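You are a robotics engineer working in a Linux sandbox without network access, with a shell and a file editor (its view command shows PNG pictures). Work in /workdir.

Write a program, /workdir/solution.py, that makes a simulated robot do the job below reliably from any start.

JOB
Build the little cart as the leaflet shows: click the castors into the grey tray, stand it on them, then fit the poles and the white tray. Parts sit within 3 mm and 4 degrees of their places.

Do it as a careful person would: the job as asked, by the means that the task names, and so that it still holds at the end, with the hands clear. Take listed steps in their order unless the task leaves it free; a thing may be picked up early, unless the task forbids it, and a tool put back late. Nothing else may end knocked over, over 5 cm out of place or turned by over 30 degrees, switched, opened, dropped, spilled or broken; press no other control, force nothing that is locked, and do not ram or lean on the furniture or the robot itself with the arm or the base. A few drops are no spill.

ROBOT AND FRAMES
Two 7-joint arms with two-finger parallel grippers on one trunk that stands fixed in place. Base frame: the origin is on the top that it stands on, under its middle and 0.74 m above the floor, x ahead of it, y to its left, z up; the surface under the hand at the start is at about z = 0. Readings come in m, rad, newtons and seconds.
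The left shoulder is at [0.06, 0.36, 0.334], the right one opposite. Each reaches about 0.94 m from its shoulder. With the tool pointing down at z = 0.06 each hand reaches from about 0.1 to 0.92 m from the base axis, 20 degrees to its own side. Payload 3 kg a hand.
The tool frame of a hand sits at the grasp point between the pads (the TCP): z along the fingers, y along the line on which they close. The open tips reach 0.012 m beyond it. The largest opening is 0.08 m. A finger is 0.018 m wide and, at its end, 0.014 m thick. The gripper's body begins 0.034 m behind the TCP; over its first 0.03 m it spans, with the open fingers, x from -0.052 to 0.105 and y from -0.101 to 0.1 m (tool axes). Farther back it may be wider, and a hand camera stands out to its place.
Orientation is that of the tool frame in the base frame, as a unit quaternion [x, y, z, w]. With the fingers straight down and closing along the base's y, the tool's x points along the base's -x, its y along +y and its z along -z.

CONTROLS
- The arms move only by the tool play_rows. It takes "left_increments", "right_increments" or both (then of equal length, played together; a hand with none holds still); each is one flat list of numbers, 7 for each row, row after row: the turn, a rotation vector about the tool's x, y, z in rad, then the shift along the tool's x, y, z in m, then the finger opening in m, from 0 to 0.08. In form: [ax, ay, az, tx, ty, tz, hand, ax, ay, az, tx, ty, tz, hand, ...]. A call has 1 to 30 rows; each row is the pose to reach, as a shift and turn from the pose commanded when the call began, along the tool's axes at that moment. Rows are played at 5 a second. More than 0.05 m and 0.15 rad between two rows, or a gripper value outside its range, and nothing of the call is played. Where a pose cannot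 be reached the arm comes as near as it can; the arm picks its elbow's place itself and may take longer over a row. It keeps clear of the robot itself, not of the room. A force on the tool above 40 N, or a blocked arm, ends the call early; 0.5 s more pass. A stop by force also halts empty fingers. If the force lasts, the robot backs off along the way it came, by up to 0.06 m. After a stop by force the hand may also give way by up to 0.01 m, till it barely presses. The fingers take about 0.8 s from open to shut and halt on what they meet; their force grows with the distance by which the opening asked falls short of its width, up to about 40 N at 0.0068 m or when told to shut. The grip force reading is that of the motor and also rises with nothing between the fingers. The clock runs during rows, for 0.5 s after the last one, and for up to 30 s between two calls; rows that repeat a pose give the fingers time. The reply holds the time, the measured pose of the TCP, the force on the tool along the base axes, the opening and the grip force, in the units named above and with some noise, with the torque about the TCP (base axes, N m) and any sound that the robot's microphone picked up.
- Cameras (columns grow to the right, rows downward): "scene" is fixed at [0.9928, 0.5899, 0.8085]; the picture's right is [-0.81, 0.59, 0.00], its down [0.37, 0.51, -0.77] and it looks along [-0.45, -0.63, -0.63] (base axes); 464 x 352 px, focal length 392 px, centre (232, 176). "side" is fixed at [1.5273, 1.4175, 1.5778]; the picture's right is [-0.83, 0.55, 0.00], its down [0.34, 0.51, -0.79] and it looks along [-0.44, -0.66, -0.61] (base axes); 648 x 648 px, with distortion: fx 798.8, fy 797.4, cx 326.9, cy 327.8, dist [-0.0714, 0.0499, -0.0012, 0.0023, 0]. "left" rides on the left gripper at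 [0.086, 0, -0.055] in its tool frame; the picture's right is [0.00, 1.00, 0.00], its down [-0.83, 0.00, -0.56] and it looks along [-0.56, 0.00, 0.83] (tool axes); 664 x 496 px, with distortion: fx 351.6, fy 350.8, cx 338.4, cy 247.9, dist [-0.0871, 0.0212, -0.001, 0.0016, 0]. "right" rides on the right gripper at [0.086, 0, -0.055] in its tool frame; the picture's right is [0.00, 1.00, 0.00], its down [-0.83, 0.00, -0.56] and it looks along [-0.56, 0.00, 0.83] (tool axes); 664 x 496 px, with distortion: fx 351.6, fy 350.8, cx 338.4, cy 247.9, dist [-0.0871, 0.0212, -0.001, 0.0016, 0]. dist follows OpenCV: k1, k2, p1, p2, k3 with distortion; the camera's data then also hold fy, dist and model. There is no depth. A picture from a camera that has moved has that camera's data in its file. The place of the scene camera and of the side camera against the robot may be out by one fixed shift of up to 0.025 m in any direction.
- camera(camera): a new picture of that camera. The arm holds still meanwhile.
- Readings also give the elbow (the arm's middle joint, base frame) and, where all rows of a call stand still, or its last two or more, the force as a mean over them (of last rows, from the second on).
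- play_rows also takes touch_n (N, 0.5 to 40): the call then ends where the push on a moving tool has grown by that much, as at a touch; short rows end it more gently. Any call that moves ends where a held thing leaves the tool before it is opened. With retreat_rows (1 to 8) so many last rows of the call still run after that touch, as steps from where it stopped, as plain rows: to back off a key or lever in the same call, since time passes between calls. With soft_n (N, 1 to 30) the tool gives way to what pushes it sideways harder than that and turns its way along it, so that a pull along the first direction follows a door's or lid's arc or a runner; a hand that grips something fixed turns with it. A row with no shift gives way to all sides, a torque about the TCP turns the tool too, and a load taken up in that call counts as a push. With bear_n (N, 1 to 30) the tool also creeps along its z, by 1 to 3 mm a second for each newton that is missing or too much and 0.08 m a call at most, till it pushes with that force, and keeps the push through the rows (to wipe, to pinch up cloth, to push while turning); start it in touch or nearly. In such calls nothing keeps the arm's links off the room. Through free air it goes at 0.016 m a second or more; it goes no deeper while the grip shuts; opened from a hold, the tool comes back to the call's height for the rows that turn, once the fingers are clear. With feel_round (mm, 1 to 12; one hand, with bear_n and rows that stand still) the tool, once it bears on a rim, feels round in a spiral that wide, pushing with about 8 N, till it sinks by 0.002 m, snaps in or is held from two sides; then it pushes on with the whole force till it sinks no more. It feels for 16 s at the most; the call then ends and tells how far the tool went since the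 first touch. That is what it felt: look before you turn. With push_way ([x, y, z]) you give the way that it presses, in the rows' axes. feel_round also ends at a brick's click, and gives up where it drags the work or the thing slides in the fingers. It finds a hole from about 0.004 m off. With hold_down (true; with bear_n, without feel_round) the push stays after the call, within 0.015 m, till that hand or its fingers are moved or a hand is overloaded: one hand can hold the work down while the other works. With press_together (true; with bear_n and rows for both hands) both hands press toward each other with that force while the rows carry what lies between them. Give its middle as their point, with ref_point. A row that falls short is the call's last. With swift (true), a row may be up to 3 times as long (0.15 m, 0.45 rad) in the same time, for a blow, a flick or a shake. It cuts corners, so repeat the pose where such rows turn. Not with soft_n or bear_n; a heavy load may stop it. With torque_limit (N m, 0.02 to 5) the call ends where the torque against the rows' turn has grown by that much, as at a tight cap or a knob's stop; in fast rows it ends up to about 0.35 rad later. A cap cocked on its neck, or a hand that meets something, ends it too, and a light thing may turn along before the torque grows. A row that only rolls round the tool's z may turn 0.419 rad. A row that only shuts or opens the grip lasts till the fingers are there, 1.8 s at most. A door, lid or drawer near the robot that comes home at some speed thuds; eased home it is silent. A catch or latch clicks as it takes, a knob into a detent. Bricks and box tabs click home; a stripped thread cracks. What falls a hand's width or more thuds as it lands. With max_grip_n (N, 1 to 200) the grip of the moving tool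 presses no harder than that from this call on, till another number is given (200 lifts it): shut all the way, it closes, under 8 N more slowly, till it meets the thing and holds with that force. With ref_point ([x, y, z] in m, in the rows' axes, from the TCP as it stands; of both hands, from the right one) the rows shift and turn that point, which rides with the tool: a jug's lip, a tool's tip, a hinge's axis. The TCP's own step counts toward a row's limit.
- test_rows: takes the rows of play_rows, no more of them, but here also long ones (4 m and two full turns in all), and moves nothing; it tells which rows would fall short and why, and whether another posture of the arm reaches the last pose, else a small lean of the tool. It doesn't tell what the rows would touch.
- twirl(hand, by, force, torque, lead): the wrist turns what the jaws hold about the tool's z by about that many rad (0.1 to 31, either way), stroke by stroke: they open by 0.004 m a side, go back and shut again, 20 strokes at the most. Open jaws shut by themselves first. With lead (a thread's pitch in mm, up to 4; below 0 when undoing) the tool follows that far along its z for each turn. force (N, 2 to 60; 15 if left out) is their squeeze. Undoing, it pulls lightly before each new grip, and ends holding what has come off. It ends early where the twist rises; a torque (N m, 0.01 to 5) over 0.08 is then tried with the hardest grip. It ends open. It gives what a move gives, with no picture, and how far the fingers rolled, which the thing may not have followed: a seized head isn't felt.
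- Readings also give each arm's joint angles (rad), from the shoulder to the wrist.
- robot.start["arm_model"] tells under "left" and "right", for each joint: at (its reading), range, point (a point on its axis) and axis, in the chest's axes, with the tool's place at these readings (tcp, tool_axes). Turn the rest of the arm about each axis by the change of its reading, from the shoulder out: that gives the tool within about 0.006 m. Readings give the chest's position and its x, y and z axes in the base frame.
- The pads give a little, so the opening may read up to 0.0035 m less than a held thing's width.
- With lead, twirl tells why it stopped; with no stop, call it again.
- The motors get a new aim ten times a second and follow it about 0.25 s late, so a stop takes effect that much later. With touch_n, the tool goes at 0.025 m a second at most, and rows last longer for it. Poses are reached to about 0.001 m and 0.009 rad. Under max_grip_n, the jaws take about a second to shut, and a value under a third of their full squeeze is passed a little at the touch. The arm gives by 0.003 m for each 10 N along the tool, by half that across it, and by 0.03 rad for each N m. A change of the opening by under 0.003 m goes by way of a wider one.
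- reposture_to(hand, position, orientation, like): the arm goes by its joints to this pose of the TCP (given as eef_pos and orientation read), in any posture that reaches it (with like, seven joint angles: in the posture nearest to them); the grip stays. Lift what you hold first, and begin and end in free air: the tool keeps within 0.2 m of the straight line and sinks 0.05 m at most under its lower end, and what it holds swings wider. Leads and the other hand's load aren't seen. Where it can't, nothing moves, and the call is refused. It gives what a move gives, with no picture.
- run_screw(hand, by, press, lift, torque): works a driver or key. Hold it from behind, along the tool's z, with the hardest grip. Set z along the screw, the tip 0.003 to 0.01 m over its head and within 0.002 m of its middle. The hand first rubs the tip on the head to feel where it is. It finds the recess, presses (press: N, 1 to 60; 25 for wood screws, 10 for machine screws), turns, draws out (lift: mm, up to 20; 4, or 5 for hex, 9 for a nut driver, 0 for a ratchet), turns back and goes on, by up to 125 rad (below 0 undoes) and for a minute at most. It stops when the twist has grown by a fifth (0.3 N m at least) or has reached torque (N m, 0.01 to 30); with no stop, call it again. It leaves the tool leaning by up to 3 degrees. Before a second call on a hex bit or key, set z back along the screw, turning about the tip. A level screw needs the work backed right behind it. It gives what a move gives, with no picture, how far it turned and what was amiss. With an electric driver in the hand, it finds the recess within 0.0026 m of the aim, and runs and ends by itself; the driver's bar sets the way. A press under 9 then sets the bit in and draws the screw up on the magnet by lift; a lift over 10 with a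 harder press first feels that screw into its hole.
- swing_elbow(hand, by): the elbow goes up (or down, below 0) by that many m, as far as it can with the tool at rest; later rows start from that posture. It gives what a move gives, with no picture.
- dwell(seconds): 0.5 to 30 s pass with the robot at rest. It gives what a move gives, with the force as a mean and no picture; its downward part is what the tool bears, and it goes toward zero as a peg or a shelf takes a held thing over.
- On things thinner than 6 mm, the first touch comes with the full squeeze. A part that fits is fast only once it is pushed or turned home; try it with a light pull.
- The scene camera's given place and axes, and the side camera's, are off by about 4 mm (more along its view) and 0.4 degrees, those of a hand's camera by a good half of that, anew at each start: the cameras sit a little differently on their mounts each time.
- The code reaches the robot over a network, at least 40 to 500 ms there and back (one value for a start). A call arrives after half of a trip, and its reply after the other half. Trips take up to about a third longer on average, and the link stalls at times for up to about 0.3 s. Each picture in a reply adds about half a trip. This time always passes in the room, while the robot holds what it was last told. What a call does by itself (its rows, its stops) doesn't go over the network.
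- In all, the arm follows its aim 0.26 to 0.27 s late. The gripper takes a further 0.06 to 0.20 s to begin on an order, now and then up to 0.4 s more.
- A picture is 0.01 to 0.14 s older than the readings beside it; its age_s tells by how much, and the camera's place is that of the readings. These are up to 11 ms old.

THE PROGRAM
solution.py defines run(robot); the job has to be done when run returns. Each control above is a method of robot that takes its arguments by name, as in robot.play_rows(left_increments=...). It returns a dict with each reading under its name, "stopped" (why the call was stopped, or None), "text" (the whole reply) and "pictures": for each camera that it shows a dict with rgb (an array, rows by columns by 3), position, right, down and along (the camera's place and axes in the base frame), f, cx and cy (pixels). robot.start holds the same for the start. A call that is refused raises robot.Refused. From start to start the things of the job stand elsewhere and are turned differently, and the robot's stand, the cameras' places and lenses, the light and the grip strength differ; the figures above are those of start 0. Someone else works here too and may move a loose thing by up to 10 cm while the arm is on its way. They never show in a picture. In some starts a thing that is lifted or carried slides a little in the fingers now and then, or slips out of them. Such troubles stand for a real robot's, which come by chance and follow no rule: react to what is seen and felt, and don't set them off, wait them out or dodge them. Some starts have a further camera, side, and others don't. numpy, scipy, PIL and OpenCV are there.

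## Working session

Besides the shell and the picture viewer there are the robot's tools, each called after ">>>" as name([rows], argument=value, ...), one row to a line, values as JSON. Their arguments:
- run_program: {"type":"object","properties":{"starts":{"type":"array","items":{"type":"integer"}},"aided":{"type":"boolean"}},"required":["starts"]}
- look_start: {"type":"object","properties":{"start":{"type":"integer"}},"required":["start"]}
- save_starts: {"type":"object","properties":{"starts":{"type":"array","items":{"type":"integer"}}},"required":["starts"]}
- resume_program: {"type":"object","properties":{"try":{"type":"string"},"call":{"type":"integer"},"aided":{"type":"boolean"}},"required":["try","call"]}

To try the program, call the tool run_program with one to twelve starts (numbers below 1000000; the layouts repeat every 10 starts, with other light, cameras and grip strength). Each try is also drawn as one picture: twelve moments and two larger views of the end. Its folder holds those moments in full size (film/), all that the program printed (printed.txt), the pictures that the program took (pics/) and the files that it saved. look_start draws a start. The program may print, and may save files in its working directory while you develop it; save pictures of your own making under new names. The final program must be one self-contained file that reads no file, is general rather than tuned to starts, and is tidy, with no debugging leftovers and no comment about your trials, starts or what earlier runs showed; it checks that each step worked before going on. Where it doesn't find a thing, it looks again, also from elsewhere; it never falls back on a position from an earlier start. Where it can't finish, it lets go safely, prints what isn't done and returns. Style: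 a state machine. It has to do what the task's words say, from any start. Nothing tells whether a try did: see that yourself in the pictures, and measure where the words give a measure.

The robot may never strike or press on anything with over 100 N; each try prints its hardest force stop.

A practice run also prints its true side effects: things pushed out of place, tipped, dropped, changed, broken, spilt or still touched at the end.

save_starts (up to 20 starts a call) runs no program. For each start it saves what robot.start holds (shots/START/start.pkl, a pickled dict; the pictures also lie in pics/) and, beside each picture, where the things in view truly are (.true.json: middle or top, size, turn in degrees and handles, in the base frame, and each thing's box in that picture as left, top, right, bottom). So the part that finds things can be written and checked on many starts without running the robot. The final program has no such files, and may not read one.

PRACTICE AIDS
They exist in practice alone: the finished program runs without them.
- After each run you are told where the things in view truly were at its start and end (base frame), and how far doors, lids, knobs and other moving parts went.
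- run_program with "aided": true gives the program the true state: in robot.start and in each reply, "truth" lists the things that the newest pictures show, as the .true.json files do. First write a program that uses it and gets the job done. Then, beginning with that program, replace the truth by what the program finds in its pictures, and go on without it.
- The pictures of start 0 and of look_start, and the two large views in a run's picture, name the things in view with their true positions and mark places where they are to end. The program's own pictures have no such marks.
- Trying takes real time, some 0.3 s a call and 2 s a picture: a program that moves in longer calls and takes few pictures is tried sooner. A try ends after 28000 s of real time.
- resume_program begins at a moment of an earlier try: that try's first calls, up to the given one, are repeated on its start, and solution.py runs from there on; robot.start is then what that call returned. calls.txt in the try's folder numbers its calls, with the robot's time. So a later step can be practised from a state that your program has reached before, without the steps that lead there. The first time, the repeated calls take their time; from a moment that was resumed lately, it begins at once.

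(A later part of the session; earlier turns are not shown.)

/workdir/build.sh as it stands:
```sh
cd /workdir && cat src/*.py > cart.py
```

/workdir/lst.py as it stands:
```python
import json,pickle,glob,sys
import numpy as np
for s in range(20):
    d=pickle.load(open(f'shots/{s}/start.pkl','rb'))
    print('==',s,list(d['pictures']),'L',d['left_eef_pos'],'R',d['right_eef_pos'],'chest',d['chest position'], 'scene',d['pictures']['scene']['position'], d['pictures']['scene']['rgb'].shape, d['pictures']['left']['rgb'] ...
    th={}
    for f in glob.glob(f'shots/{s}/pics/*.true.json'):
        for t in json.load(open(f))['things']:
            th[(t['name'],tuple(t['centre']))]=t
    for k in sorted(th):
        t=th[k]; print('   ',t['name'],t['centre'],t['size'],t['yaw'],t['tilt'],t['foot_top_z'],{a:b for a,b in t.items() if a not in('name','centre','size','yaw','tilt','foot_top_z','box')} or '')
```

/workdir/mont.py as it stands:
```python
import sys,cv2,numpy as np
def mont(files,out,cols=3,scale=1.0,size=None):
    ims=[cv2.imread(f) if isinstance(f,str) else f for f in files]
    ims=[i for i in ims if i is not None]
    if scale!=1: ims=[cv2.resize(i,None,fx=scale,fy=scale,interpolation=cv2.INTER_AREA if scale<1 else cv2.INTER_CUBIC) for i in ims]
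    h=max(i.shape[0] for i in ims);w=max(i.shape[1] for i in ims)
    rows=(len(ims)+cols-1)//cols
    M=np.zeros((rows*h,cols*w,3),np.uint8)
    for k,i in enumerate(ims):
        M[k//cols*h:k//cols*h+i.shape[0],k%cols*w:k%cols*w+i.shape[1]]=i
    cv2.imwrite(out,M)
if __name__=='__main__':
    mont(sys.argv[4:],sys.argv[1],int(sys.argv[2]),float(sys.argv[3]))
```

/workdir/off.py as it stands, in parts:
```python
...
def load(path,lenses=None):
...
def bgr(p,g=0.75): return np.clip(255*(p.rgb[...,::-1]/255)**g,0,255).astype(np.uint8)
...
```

```bash
cd /workdir; cat dev.py | head -80; cat heat.py | head -60; python lst.py | head -120 | cut -c1-200
```

```text
import numpy as np, pickle, os, sys, cv2
from scipy.spatial.transform import Rotation as Rot
np.set_printoptions(precision=4,suppress=True,linewidth=160)
def pose_of(rd,h):
    T=np.eye(4); T[:3,:3]=Rot.from_quat(rd[h+'_orientation']).as_matrix(); T[:3,3]=rd[h+'_eef_pos']; return T
def P(p,R=np.eye(3)):
    T=np.eye(4);T[:3,:3]=R;T[:3,3]=p;return T
DOWN=np.diag([-1.,1,-1])
def Rz(a): return Rot.from_euler('z',a,degrees=True).as_matrix()
def Ry(a): return Rot.from_euler('y',a,degrees=True).as_matrix()
def Rx(a): return Rot.from_euler('x',a,degrees=True).as_matrix()
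CAM=np.array([0.086,0,-0.055])
def view(target,dist,yaw=0,pitch=0):
    R=Rz(yaw)@Ry(pitch)@DOWN
    al=R@np.array([-0.56,0,0.83])
    return P(np.array(target)-al*dist-R@CAM,R)
def D(p,yaw=0,pitch=0): return P(p,Rz(yaw)@Ry(pitch)@DOWN)
class Dev:
    def __init__(s,robot):
        s.r=robot; s.rd=robot.start; s.log=[]
        if 'left_eef_pos' not in s.rd: s.rd=robot.dwell(seconds=0.5)
        s.cmd={h:pose_of(s.rd,h) for h in('left','right')}
        s.g={h:min(0.08,s.rd[h+'_grip_width']) for h in s.cmd}
        for h in s.g:
            if s.rd[h+'_finger_force']>5: s.g[h]=0
    def pose(s,h): return pose_of(s.rd,h)
    def show(s,h,tag=''):
        r=s.rd
        E=np.linalg.inv(s.cmd[h])@pose_of(r,h)
        extra=[l for l in r['text'].split('\n') if not l.startswith(('left','right','chest','t:'))]
        print(tag,h,r['t'],r['stopped'],'p',r[h+'_eef_pos'],'e',np.round(E[:3,3]*1000,1),np.round(Rot.from_matrix(E[:3,:3]).as_rotvec()*1000,0),'F',r[h+'_wrist_force'],r[h+'_torque'],'g',r[h+'_grip_width'],r[h+'_finger_force'],'q',np.round(r[h+'_joint angles'],2).tolist(),extra or '')
    def move(s,h,T=None,g=None,step=0.04,ang=0.14,hold=0,quiet=False,**kw):
        if T is None: T=s.cmd[h]
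        if g is not None: s.g[h]=g
        while True:
            T0=s.cmd[h]; Dl=np.linalg.inv(T0)@T
            rv=Rot.from_matrix(Dl[:3,:3]).as_rotvec(); t=Dl[:3,3]
            n=int(max(np.ceil(np.linalg.norm(rv)/ang),np.ceil(np.linalg.norm(t)/step),1))
            m=min(n,30-hold)
            rows=[]
            for i in list(range(1,m+1))+[m]*(hold if m==n else 0): rows+=list(rv*i/n)+list(t*i/n)+[s.g[h]]
            s.rd=s.r.play_rows(**{h+'_increments':[float(x) for x in rows]},**kw)
            s.cmd[h]=T0@P(t*m/n,Rot.from_rotvec(rv*m/n).as_matrix())
            if m==n or s.rd['stopped']:break
        if not quiet or s.rd['stopped']: s.show(h)
        if s.rd['stopped'] or 'bear_n' in kw: s.cmd[h]=s.pose(h)
        return s.rd
    def rel(s,h,d,**kw):
        T=s.cmd[h].copy(); T[:3,3]+=d; return s.move(h,T,**kw)
    def dwell(s,h,t=0.5):
        s.rd=s.r.dwell(seconds=t); s.show(h,'dwell'); return s.rd
    def snap(s,c,tag=''):
        r=s.r.camera(camera=c); s.log.append(dict(rd={k:v for k,v in s.rd.items() if k!='pictures'},pic=r['pictures'][c],cam=c,tag=tag,truth=r.get('truth')))
        pickle.dump(s.log,open('log.pkl','wb'))
        return r
    def truth(s,name):
        r=s.r.camera(camera='side')
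        out=[t for t in r['truth'] if name in t['name']]
        for t in out: print('   T',t['name'],t['centre'],t['size'],t['yaw'],t['tilt'],t['foot_top_z'],{a:b for a,b in t.items() if a not in('name','centre','size','yaw','tilt','foot_top_z','box')} or '')
        return out
def campose(c):
    R=np.c_[c['right'],c['down'],c['along']]; u,_,v=np.linalg.svd(R); return P(c['position'],u@v)
def KD(c): return np.array([[c['f'],0,c['cx']],[0,c.get('fy',c['f']),c['cy']],[0,0,1.]]),np.array(c.get('dist',np.zeros(5)),float)
def proj(c,X,T=None):
    T=campose(c) if T is None else T
    X=(np.atleast_2d(X)-T[:3,3])@T[:3,:3]; K,d=KD(c)
    return cv2.projectPoints(X.astype(float),np.zeros(3),np.zeros(3),K,d)[0][:,0]
def ortho(c,o,ex,ey,xr,yr,res=0.0005,grid=0.01,gain=1.0,T=None):
    """picture warped on the plane o+x*ex+y*ey with grid ticks"""
    xs=np.arange(xr[0],xr[1],res);ys=np.arange(yr[0],yr[1],res)
    X=np.array(o)+xs[None,:,None]*np.array(ex)+ys[:,None,None]*np.array(ey)
    uv=proj(c,X.reshape(-1,3),T).reshape(len(ys),len(xs),2).astype(np.float32)-0.5
    im=cv2.remap(c['rgb'][...,::-1].copy(),uv[...,0],uv[...,1],cv2.INTER_CUBIC)
    im=np.clip(255*(im/255.*gain)**0.75,0,255).astype(np.uint8)
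    ov=im.copy()
    if grid:
        for x in np.arange(np.ceil(xr[0]/grid),xr[1]/grid):
            u=int(round((x*grid-xr[0])/res)); cv2.line(ov,(u,0),(u,len(ys)),(0,255,255) if x else (0,0,255),1)
        for y in np.arange(np.ceil(yr[0]/grid),yr[1]/grid):
            v=int(round((y*grid-yr[0])/res)); cv2.line(ov,(0,v),(len(xs),v),(0,255,255) if y else (0,0,255),1)
from off import *
def heat(items,maker,As,Zs,side=None,screens=None):
    """items (pic,T); maker(a,z)->edges. signed gradient mean along outward"""
    H=np.zeros((len(Zs),len(As))); N=H.copy(); HA=H.copy()
    for p,T in items:
        tc=inverse(p.frame)@T; eye=inverse(tc)[:3,3]; lum=np.log(p.smooth.mean(-1)+20)
        for i,z in enumerate(Zs):
            E=np.array([maker(a,z) for a in As]); P=E[...,:3]
            px=p.pixels(apply(tc,P)); t=p.pixels(apply(tc,P+1e-4*E[...,3:6]))-px; o=p.pixels(apply(tc,P+1e-4*E[...,6:9]))-px
            n=unit(t)[...,::-1]*(1,-1); n*=np.sign((n*o).sum(-1))[...,None]
            ok=p.shows(apply(T,P))
            if side: ok&=side*((eye-P)*E[...,6:9]).sum(-1)>0
            g=Picture.read(lum,px+0.5*n)-Picture.read(lum,px-0.5*n)
            H[i]+=(g*ok).sum(1); N[i]+=ok.sum(1)
    return H/np.maximum(N,1)
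def show(H,As,Zs,title):
    k=np.abs(H).max(); im=np.zeros(H.shape+(3,)); im[...,2]=np.clip(H/k,0,1)**.7; im[...,1]=np.clip(-H/k,0,1)**.7; im[...,0]=im[...,1]
    im=cv2.resize((im*255).astype(np.uint8),(400,330),interpolation=cv2.INTER_CUBIC)
    for a in As:
        if abs(a%2)<1e-6: x=int((a-As[0]+(As[1]-As[0])/2)/(len(As)*(As[1]-As[0]))*400); cv2.putText(im,str(int(a)),(x-6,325),0,.4,(0,255,255)); cv2.line(im,(x,300),(x,312),(0,255,255))
    for z in Zs:
        if abs(z%4)<1e-6: y=int((z-Zs[0]+(Zs[1]-Zs[0])/2)/(len(Zs)*(Zs[1]-Zs[0]))*330); cv2.putText(im,str(int(z)),(0,y+4),0,.4,(0,255,255))
    cv2.putText(im,title+f' {k:.2f}',(60,14),0,.5,(255,255,255))
    from scipy.ndimage import maximum_filter
    A=np.abs(H); pk=np.argwhere((A==maximum_filter(A,5))&(A>0.25*k)); print(title,[(float(As[j]),float(Zs[i]),round(float(H[i,j]),2)) for i,j in sorted(pk,key=lambda q:-A[q[0],q[1]])[:7]])
    return im
def rings(r,z):
    a=np.radians(np.arange(0,360,15)); o=np.column_stack([np.cos(a),np.sin(a),0*a])
    return np.vstack([np.column_stack([(np.array([x,y,z])+r*o)*MM,np.cross(Z,o),o]) for x,y in CORNERS])
def walls(d,z):
    u=np.linspace(-1,1,12); E=[]
    for s in(-1,1):
        E+=[[100*t*MM,s*(95+d)*MM,z*MM,1,0,0,0,s,0] for t in u]+[[s*(140+d)*MM,55*t*MM,z*MM,0,1,0,s,0,0] for t in u]
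    return np.array(E)
== 0 ['scene', 'right', 'left', 'side'] L [0.4767, -0.0912, 0.3553] R [0.4365, -0.5183, 0.3641] chest [-0.0001, -0.0001, 0.3339] scene [0.9928 0.5899 0.8085] (352, 464, 3) (496, 664, 3) 351.6
    cart leaflet [0.175, -0.068, 0.133] [0.42, 0.193, 0.265] 90.0 0 [0.0, 0.265] 
    cart parts board [0.51, -0.403, 0.02] [0.19, 0.31, 0.039] 90.0 0 [0.0, 0.039] 
    cart pole [0.395, -0.443, 0.099] [0.016, 0.016, 0.18] 0.0 0 [0.009, 0.189] 
    cart pole [0.395, -0.363, 0.099] [0.016, 0.016, 0.18] 0.0 0 [0.009, 0.189] 
    cart pole [0.465, -0.443, 0.099] [0.016, 0.016, 0.18] 0.0 0 [0.009, 0.189] 
    cart pole [0.465, -0.363, 0.099] [0.016, 0.016, 0.18] 0.0 0 [0.009, 0.189] 
    castor [0.535, -0.363, 0.043] [0.036, 0.041, 0.059] 90.0 0 [0.013, 0.072] 
    castor [0.566, -0.53, 0.021] [0.036, 0.041, 0.059] -118.0 93 [-0.002, 0.043] 
    castor [0.615, -0.443, 0.043] [0.036, 0.041, 0.059] 90.0 0 [0.013, 0.072] 
    castor [0.615, -0.363, 0.043] [0.036, 0.041, 0.059] 90.0 0 [0.013, 0.072] 
    grey cart tray [0.459, -0.073, 0.021] [0.28, 0.19, 0.042] 84.0 0 [0.0, 0.042] 
    white cart tray [0.488, 0.26, 0.021] [0.28, 0.19, 0.041] 114.0 0 [0.0, 0.041] 
== 1 ['scene', 'right', 'left', 'side'] L [0.6025, -0.049, 0.2811] R [0.449, -0.5224, 0.2614] chest [-0.0, -0.0001, 0.334] scene [0.4688 0.7516 0.8134] (352, 464, 3) (496, 664, 3) 351.6
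    cart parts board [0.51, -0.403, 0.02] [0.19, 0.31, 0.039] 90.0 0 [0.0, 0.039] 
    cart pole [0.395, -0.443, 0.099] [0.016, 0.016, 0.18] 0.0 0 [0.009, 0.189] 
    cart pole [0.395, -0.363, 0.099] [0.016, 0.016, 0.18] 0.0 0 [0.009, 0.189] 
    cart pole [0.465, -0.443, 0.099] [0.016, 0.016, 0.18] 0.0 0 [0.009, 0.189] 
    cart pole [0.465, -0.363, 0.099] [0.016, 0.016, 0.18] 0.0 0 [0.009, 0.189] 
    castor [0.319, -0.521, 0.021] [0.036, 0.041, 0.059] 83.0 93 [-0.002, 0.043] 
    castor [0.535, -0.443, 0.043] [0.036, 0.041, 0.059] 90.0 0 [0.013, 0.072] 
    castor [0.615, -0.443, 0.043] [0.036, 0.041, 0.059] 90.0 0 [0.013, 0.072] 
    castor [0.709, -0.186, 0.021] [0.036, 0.041, 0.059] -6.0 101 [-0.004, 0.047] 
    grey cart tray [0.5, -0.093, 0.021] [0.28, 0.19, 0.042] 90.0 0 [0.0, 0.042] 
    white cart tray [0.497, 0.303, 0.021] [0.28, 0.19, 0.041] 136.0 0 [0.0, 0.041] 
== 2 ['scene', 'right', 'left', 'side'] L [0.613, -0.0188, 0.2823] R [0.4417, -0.4927, 0.3012] chest [-0.0001, -0.0001, 0.3341] scene [ 0.8849 -0.4891  0.9256] (352, 464, 3) (496, 664, 3) 351.6
    cart parts board [0.51, -0.403, 0.02] [0.19, 0.31, 0.039] 90.0 0 [0.0, 0.039] 
    cart pole [0.395, -0.443, 0.099] [0.016, 0.016, 0.18] 0.0 0 [0.009, 0.189] 
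    cart pole [0.395, -0.363, 0.099] [0.016, 0.016, 0.18] 0.0 0 [0.009, 0.189] 
    cart pole [0.465, -0.443, 0.099] [0.016, 0.016, 0.18] 0.0 0 [0.009, 0.189] 
    cart pole [0.465, -0.363, 0.099] [0.016, 0.016, 0.18] 0.0 0 [0.009, 0.189] 
    castor [0.535, -0.443, 0.043] [0.036, 0.041, 0.059] 90.0 0 [0.013, 0.072] 
    castor [0.535, -0.363, 0.043] [0.036, 0.041, 0.059] 90.0 0 [0.013, 0.072] 
    castor [0.615, -0.443, 0.043] [0.036, 0.041, 0.059] 90.0 0 [0.013, 0.072] 
    castor [0.615, -0.363, 0.043] [0.036, 0.041, 0.059] 90.0 0 [0.013, 0.072] 
    grey cart tray [0.483, -0.058, 0.021] [0.28, 0.19, 0.042] 84.0 0 [0.0, 0.042] 
    white cart tray [0.567, 0.244, 0.021] [0.28, 0.19, 0.041] 4.0 0 [0.0, 0.041] 
== 3 ['scene', 'right', 'left', 'side'] L [0.559, -0.0718, 0.3058] R [0.4219, -0.4601, 0.3312] chest [0.0001, -0.0001, 0.334] scene [1.0402 0.5478 0.8122] (352, 464, 3) (496, 664, 3) 351.6
    cart leaflet [0.161, -0.069, 0.133] [0.42, 0.193, 0.265] 89.0 0 [0.0, 0.265] 
    cart parts board [0.51, -0.403, 0.02] [0.19, 0.31, 0.039] 90.0 0 [0.0, 0.039] 
    cart pole [0.395, -0.443, 0.099] [0.016, 0.016, 0.18] 0.0 0 [0.009, 0.189] 
    cart pole [0.395, -0.363, 0.099] [0.016, 0.016, 0.18] 0.0 0 [0.009, 0.189] 
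    cart pole [0.465, -0.443, 0.099] [0.016, 0.016, 0.18] 0.0 0 [0.009, 0.189] 
    cart pole [0.465, -0.363, 0.099] [0.016, 0.016, 0.18] 0.0 0 [0.009, 0.189] 
    castor [0.328, -0.358, 0.016] [0.036, 0.041, 0.059] -99.0 45 [-0.02, 0.051] 
    castor [0.535, -0.443, 0.043] [0.036, 0.041, 0.059] 90.0 0 [0.013, 0.072] 
    castor [0.547, -0.617, 0.021] [0.036, 0.041, 0.059] -146.0 93 [-0.002, 0.043] 
    castor [0.615, -0.443, 0.043] [0.036, 0.041, 0.059] 90.0 0 [0.013, 0.072] 
    grey cart tray [0.489, -0.087, 0.021] [0.28, 0.19, 0.042] 90.0 0 [0.0, 0.042] 
    white cart tray [0.531, 0.264, 0.021] [0.28, 0.19, 0.041] 124.0 0 [0.0, 0.041] 
== 4 ['scene', 'right', 'left', 'side'] L [0.5641, -0.0822, 0.2618] R [0.3805, -0.5806, 0.3302] chest [0.0, 0.0, 0.3338] scene [1.1809 0.6209 0.6823] (352, 464, 3) (496, 664, 3) 351.6
    cart leaflet [0.201, -0.009, 0.133] [0.42, 0.193, 0.265] 91.0 0 [0.0, 0.265] 
    cart parts board [0.51, -0.403, 0.02] [0.19, 0.31, 0.039] 90.0 0 [0.0, 0.039] 
    cart pole [0.395, -0.443, 0.099] [0.016, 0.016, 0.18] 0.0 0 [0.009, 0.189] 
    cart pole [0.395, -0.363, 0.099] [0.016, 0.016, 0.18] 0.0 0 [0.009, 0.189] 
    cart pole [0.465, -0.443, 0.099] [0.016, 0.016, 0.18] 0.0 0 [0.009, 0.189] 
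    cart pole [0.465, -0.363, 0.099] [0.016, 0.016, 0.18] 0.0 0 [0.009, 0.189] 
    castor [0.535, -0.443, 0.043] [0.036, 0.041, 0.059] 90.0 0 [0.013, 0.072] 
    castor [0.535, -0.363, 0.043] [0.036, 0.041, 0.059] 90.0 0 [0.013, 0.072] 
    castor [0.615, -0.443, 0.043] [0.036, 0.041, 0.059] 90.0 0 [0.013, 0.072] 
    castor [0.615, -0.363, 0.043] [0.036, 0.041, 0.059] 90.0 0 [0.013, 0.072] 
    grey cart tray [0.468, -0.078, 0.021] [0.28, 0.19, 0.042] 91.0 0 [0.0, 0.042] 
    white cart tray [0.512, 0.326, 0.021] [0.28, 0.19, 0.041] 25.0 0 [0.0, 0.041] 
== 5 ['scene', 'right', 'left', 'side'] L [0.5657, -0.0889, 0.3153] R [0.4274, -0.5424, 0.3119] chest [0.0001, 0.0, 0.3339] scene [0.9951 0.6418 0.7512] (352, 464, 3) (496, 664, 3) 351.6
    cart leaflet [0.185, -0.087, 0.133] [0.42, 0.193, 0.265] 89.0 0 [0.0, 0.265] 
    cart parts board [0.51, -0.403, 0.02] [0.19, 0.31, 0.039] 90.0 0 [0.0, 0.039] 
    cart pole [0.395, -0.443, 0.099] [0.016, 0.016, 0.18] 0.0 0 [0.009, 0.189] 
    cart pole [0.395, -0.363, 0.099] [0.016, 0.016, 0.18] 0.0 0 [0.009, 0.189] 
    cart pole [0.465, -0.443, 0.099] [0.016, 0.016, 0.18] 0.0 0 [0.009, 0.189] 
    cart pole [0.465, -0.363, 0.099] [0.016, 0.016, 0.18] 0.0 0 [0.009, 0.189] 
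    castor [0.445, -0.504, 0.022] [0.036, 0.041, 0.059] -2.0 29 [-0.013, 0.058] 
    castor [0.535, -0.363, 0.043] [0.036, 0.041, 0.059] 90.0 0 [0.013, 0.072] 
    castor [0.615, -0.443, 0.043] [0.036, 0.041, 0.059] 90.0 0 [0.013, 0.072] 
    castor [0.694, -0.425, 0.021] [0.036, 0.041, 0.059] 179.0 93 [-0.002, 0.043] 
    grey cart tray [0.459, -0.08, 0.021] [0.28, 0.19, 0.042] 90.0 0 [0.0, 0.042] 
    white cart tray [0.569, 0.298, 0.021] [0.28, 0.19, 0.041] -114.0 0 [0.0, 0.041] 
== 6 ['scene', 'right', 'left', 'side'] L [0.5219, -0.023, 0.367] R [0.4661, -0.4838, 0.3025] chest [-0.0001, -0.0001, 0.334] scene [1.3735 0.9318 1.3434] (352, 464, 3) (496, 664, 3) 351.6
    cart leaflet [0.17, -0.046, 0.133] [0.42, 0.193, 0.265] 90.0 0 [0.0, 0.265] 
    cart parts board [0.51, -0.403, 0.02] [0.19, 0.31, 0.039] 90.0 0 [0.0, 0.039] 
    cart pole [0.395, -0.443, 0.099] [0.016, 0.016, 0.18] 0.0 0 [0.009, 0.189] 
    cart pole [0.395, -0.363, 0.099] [0.016, 0.016, 0.18] 0.0 0 [0.009, 0.189] 
    cart pole [0.465, -0.443, 0.099] [0.016, 0.016, 0.18] 0.0 0 [0.009, 0.189] 
    cart pole [0.465, -0.363, 0.099] [0.016, 0.016, 0.18] 0.0 0 [0.009, 0.189] 
    castor [0.365, -0.616, 0.021] [0.036, 0.041, 0.059] 133.0 93 [-0.002, 0.043] 
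    castor [0.535, -0.363, 0.043] [0.036, 0.041, 0.059] 90.0 0 [0.013, 0.072] 
    castor [0.615, -0.443, 0.043] [0.036, 0.041, 0.059] 90.0 0 [0.013, 0.072] 
    castor [0.615, -0.363, 0.043] [0.036, 0.041, 0.059] 90.0 0 [0.013, 0.072] 
    grey cart tray [0.5, -0.093, 0.021] [0.28, 0.19, 0.042] 90.0 0 [0.0, 0.042] 
    white cart tray [0.446, 0.237, 0.021] [0.28, 0.19, 0.041] 9.0 0 [0.0, 0.041] 
== 7 ['scene', 'right', 'left', 'side'] L [0.5854, -0.0231, 0.3395] R [0.3745, -0.5577, 0.2826] chest [-0.0001, -0.0001, 0.334] scene [ 1.066  -0.6172  0.8754] (352, 464, 3) (496, 664, 3) 351.6
    cart parts board [0.51, -0.453, 0.02] [0.19, 0.31, 0.039] 90.0 0 [0.0, 0.039] 
    cart pole [0.395, -0.493, 0.099] [0.016, 0.016, 0.18] 0.0 0 [0.009, 0.189] 
    cart pole [0.395, -0.413, 0.099] [0.016, 0.016, 0.18] 0.0 0 [0.009, 0.189] 
    cart pole [0.465, -0.493, 0.099] [0.016, 0.016, 0.18] 0.0 0 [0.009, 0.189] 
    cart pole [0.465, -0.413, 0.099] [0.016, 0.016, 0.18] 0.0 0 [0.009, 0.189] 
    castor [0.449, -0.553, 0.022] [0.036, 0.041, 0.059] -5.0 28 [-0.013, 0.058] 
    castor [0.535, -0.493, 0.043] [0.036, 0.041, 0.059] 90.0 0 [0.013, 0.072] 
    castor [0.571, -0.332, 0.021] [0.036, 0.041, 0.059] 82.0 101 [-0.004, 0.047] 
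    castor [0.615, -0.493, 0.043] [0.036, 0.041, 0.059] 90.0 0 [0.013, 0.072] 
    grey cart tray [0.471, -0.125, 0.021] [0.28, 0.19, 0.042] 88.0 0 [0.0, 0.042] 
    white cart tray [0.464, 0.212, 0.021] [0.28, 0.19, 0.041] -176.0 0 [0.0, 0.041] 
== 8 ['scene', 'right', 'left', 'side'] L [0.5318, -0.0472, 0.3312] R [0.4508, -0.5173, 0.3699] chest [0.0, -0.0001, 0.3341] scene [0.8667 0.6982 0.7075] (352, 464, 3) (496, 664, 3) 351.6
    cart leaflet [0.213, 0.02, 0.133] [0.42, 0.193, 0.265] 94.0 0 [0.0, 0.265] 
    cart parts board [0.51, -0.403, 0.02] [0.19, 0.31, 0.039] 90.0 0 [0.0, 0.039] 
    cart pole [0.395, -0.443, 0.099] [0.016, 0.016, 0.18] 0.0 0 [0.009, 0.189] 
    cart pole [0.395, -0.363, 0.099] [0.016, 0.016, 0.18] 0.0 0 [0.009, 0.189] 
    cart pole [0.465, -0.443, 0.099] [0.016, 0.016, 0.18] 0.0 0 [0.009, 0.189] 
    cart pole [0.465, -0.363, 0.099] [0.016, 0.016, 0.18] 0.0 0 [0.009, 0.189] 
    castor [0.535, -0.443, 0.043] [0.036, 0.041, 0.059] 90.0 0 [0.013, 0.072] 
    castor [0.559, -0.554, 0.021] [0.036, 0.041, 0.059] -120.0 93 [-0.002, 0.043] 
    castor [0.615, -0.443, 0.043] [0.036, 0.041, 0.059] 90.0 0 [0.013, 0.072] 
    castor [0.615, -0.363, 0.043] [0.036, 0.041, 0.059] 90.0 0 [0.013, 0.072] 
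    grey cart tray [0.469, -0.074, 0.021] [0.28, 0.19, 0.042] 88.0 0 [0.0, 0.042] 
    white cart tray [0.573, 0.276, 0.021] [0.28, 0.19, 0.041] -81.0 0 [0.0, 0.041] 
== 9 ['scene', 'right', 'left', 'side'] L [0.5527, -0.0896, 0.317] R [0.3573, -0.4325, 0.3146] chest [-0.0, 0.0002, 0.334] scene [1.0375 0.6316 0.6674] (352, 464, 3) (496, 664, 3) 351.6
    cart leaflet [0.186, -0.062, 0.133] [0.42, 0.193, 0.265] 90.0 0 [0.0, 0.265] 
    cart parts board [0.51, -0.403, 0.02] [0.19, 0.31, 0.039] 90.0 0 [0.0, 0.039] 
    cart pole [0.395, -0.443, 0.099] [0.016, 0.016, 0.18] 0.0 0 [0.009, 0.189] 
    cart pole [0.395, -0.363, 0.099] [0.016, 0.016, 0.18] 0.0 0 [0.009, 0.189] 
    cart pole [0.465, -0.443, 0.099] [0.016, 0.016, 0.18] 0.0 0 [0.009, 0.189] 
```

View /workdir/start0/pics/000_side.png

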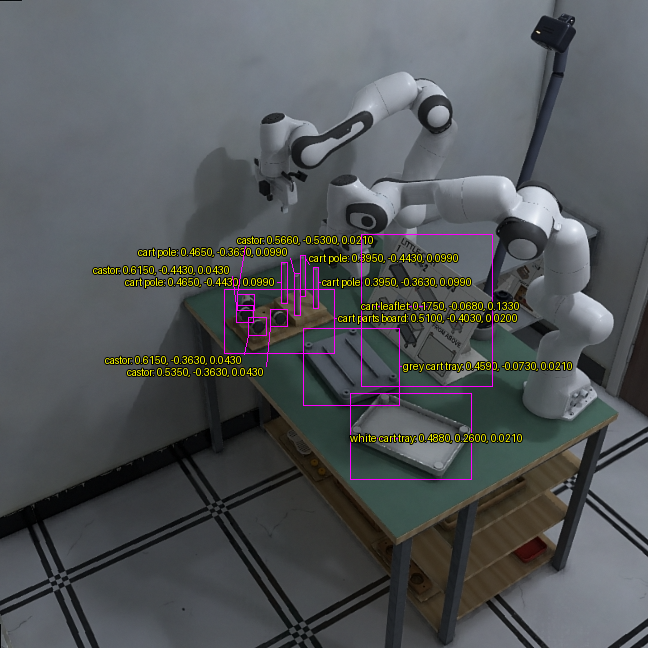

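View /workdir/start0/pics/000_scene.png

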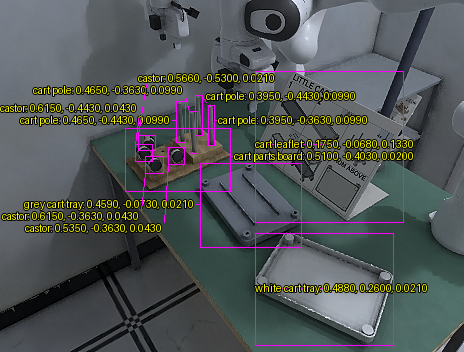

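```bash
cd /workdir; cat > t1.py <<'E'
from off import *
ims=[]
for s in (3,5,7):
    pics,l=load(f'008_start{s}')
    print([(p.tag,p.hand) for p in pics])
    ims+=[bgr(p) for p in pics if p.tag=='survey']
mont(ims,'v/a.png',4,0.7)
E
python t1.py; ls runs/ pics | head -50; ls runs/008_start0/pics | head -30
```

```text
[('survey', 'left'), ('survey', 'left'), ('survey', 'right'), ('survey', 'right'), ('castor', 'right'), ('castor', 'right'), ('castor', 'right'), ('castor', 'right'), ('calib', 'right'), ('calib', 'right'), ('calib', 'right'), ('calib', 'right'), ('calib', 'right'), ('calib', 'left'), ('calib', 'left'), ('calib', 'left'), ('calib', 'left')]
[('survey', 'left'), ('survey', 'left'), ('survey', 'right'), ('survey', 'right'), ('castor', 'right'), ('castor', 'right'), ('castor', 'right'), ('castor', 'right'), ('calib', 'right'), ('calib', 'right'), ('calib', 'right'), ('calib', 'right'), ('calib', 'right'), ('calib', 'left'), ('calib', 'left'), ('calib', 'left'), ('calib', 'left')]
[('survey', 'left'), ('survey', 'left'), ('survey', 'right'), ('survey', 'right'), ('castor', 'right'), ('castor', 'right'), ('castor', 'right'), ('castor', 'right'), ('calib', 'right'), ('calib', 'right'), ('calib', 'right'), ('calib', 'right'), ('calib', 'right'), ('calib', 'left'), ('calib', 'left'), ('calib', 'left'), ('calib', 'left')]
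pics:

runs/:
002_start0
003_start0
004_start2
005_start2
006_start2
007_start2
008_start0
008_start1
008_start2
008_start3
008_start4
008_start5
008_start6
008_start7
008_start8
008_start9
009_start2
010_start2
011_start2
012_start2
013_start2
014_start2
015_start2
016_start2
017_start2
000_left.json
000_left.png
000_right.json
000_right.png
000_scene.json
000_scene.png
000_side.json
000_side.png
002_left.json
002_left.png
005_left.json
005_left.png
007_right.json
007_right.png
010_right.json
010_right.png
012_right.json
012_right.png
015_right.json
015_right.png
017_right.json
017_right.png
020_right.json
020_right.png
022_right.json
022_right.png
025_right.json
025_right.png
027_right.json
027_right.png
```

View /workdir/v/a.png

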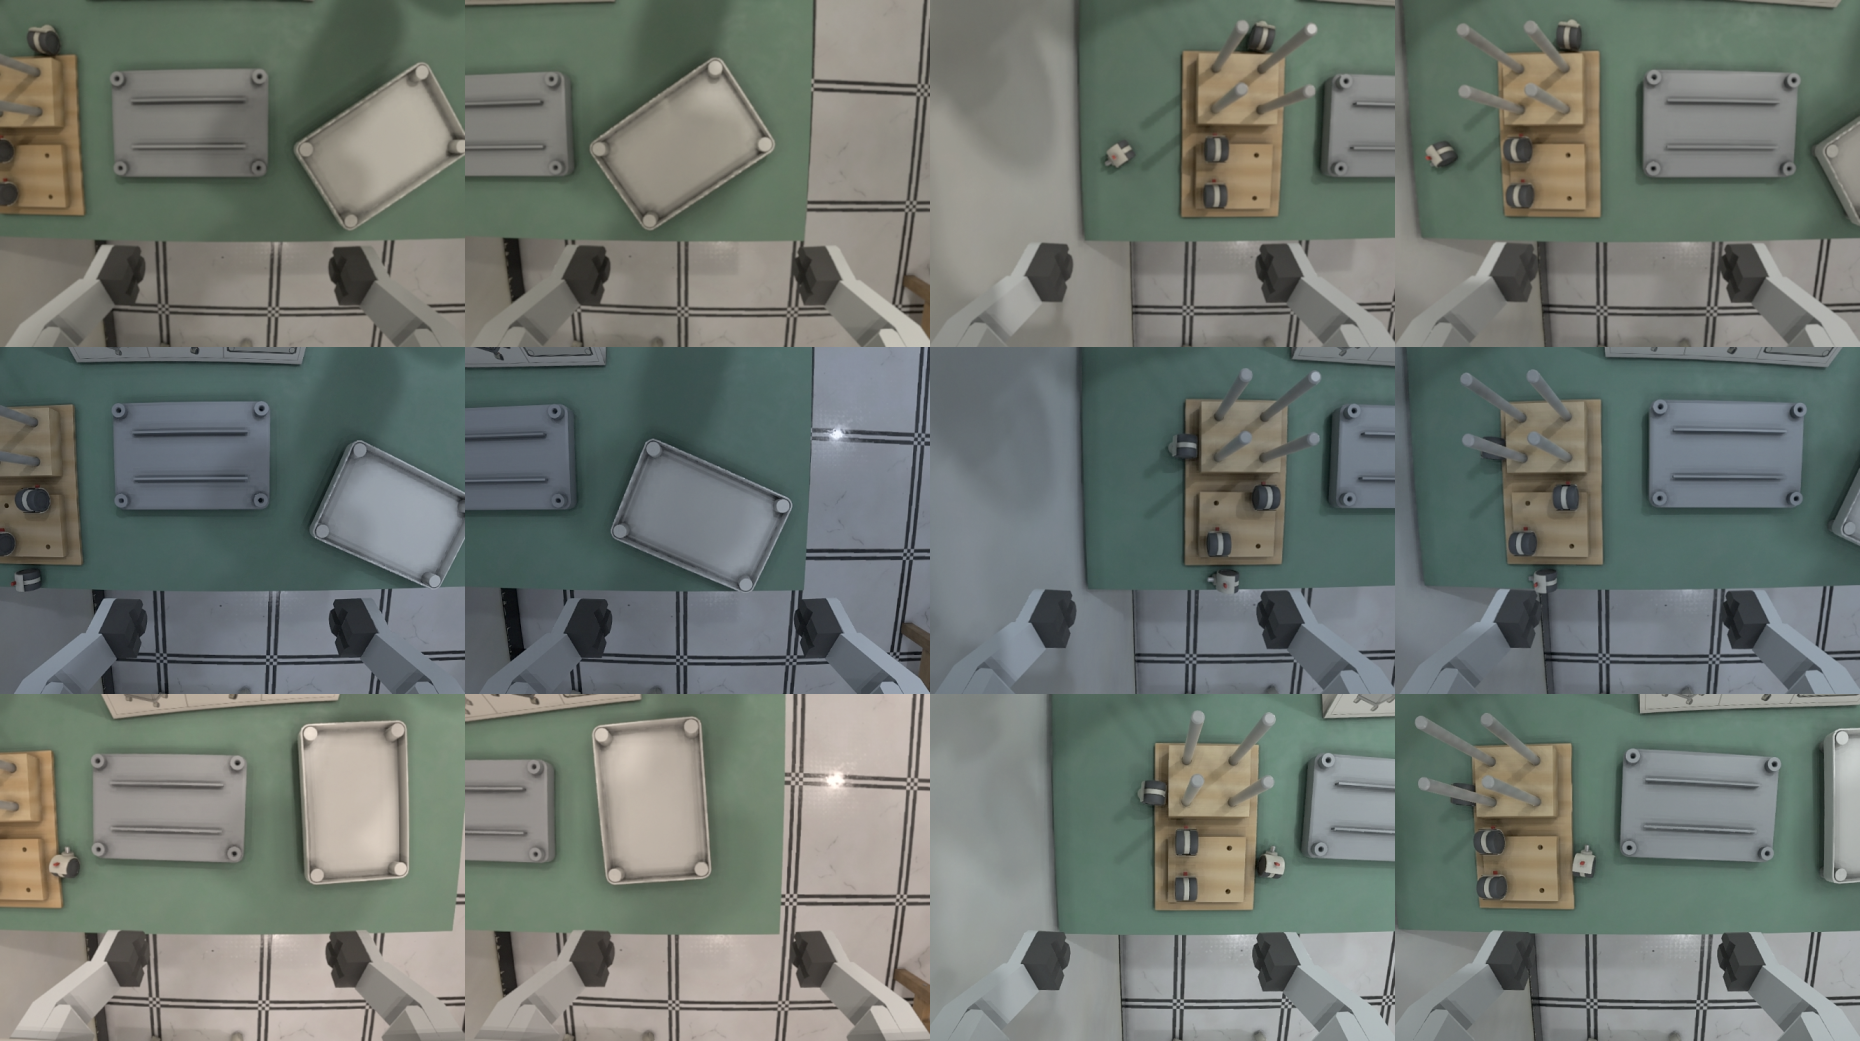

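```bash
cd /workdir; ls runs/002_start0/pics runs/003_start0/pics | grep png | tr '\n' ' '; python - <<'E'
import cv2,glob
from mont import mont
fs=sorted(glob.glob('runs/002_start0/pics/*_left.png')+glob.glob('runs/002_start0/pics/*_right.png'))
print(fs)
mont(fs[:12],'v/a.png',4,0.6)
E
```

```text
000_left.png 000_right.png 000_scene.png 000_side.png 002_left.png 000_left.png 000_right.png 000_scene.png 000_side.png 002_left.png 004_left.png 007_left.png 009_left.png 013_left.png 017_left.png 019_left.png 023_right.png 028_right.png 030_right.png ['runs/002_start0/pics/000_left.png', 'runs/002_start0/pics/000_right.png', 'runs/002_start0/pics/002_left.png']
```

View /workdir/v/a.png

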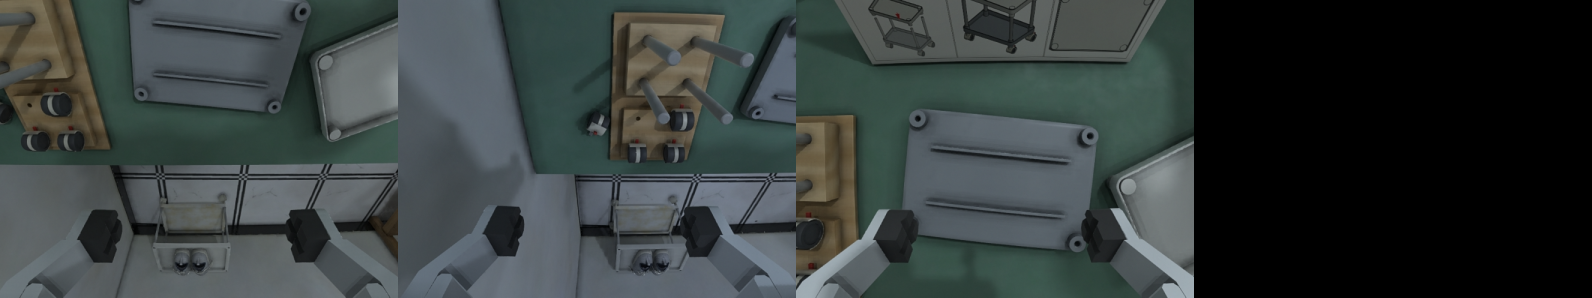

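```bash
cd /workdir; python - <<'E'
import cv2,glob
from mont import mont
fs=['runs/003_start0/pics/004_left.png','runs/003_start0/pics/007_left.png']
ims=[cv2.imread(f) for f in fs]
import numpy as np
ims=[np.clip(255*(i/255.)**0.6,0,255).astype(np.uint8) for i in ims]
mont(ims,'v/a.png',2,1.4)
E
```

```text
(no output)
```

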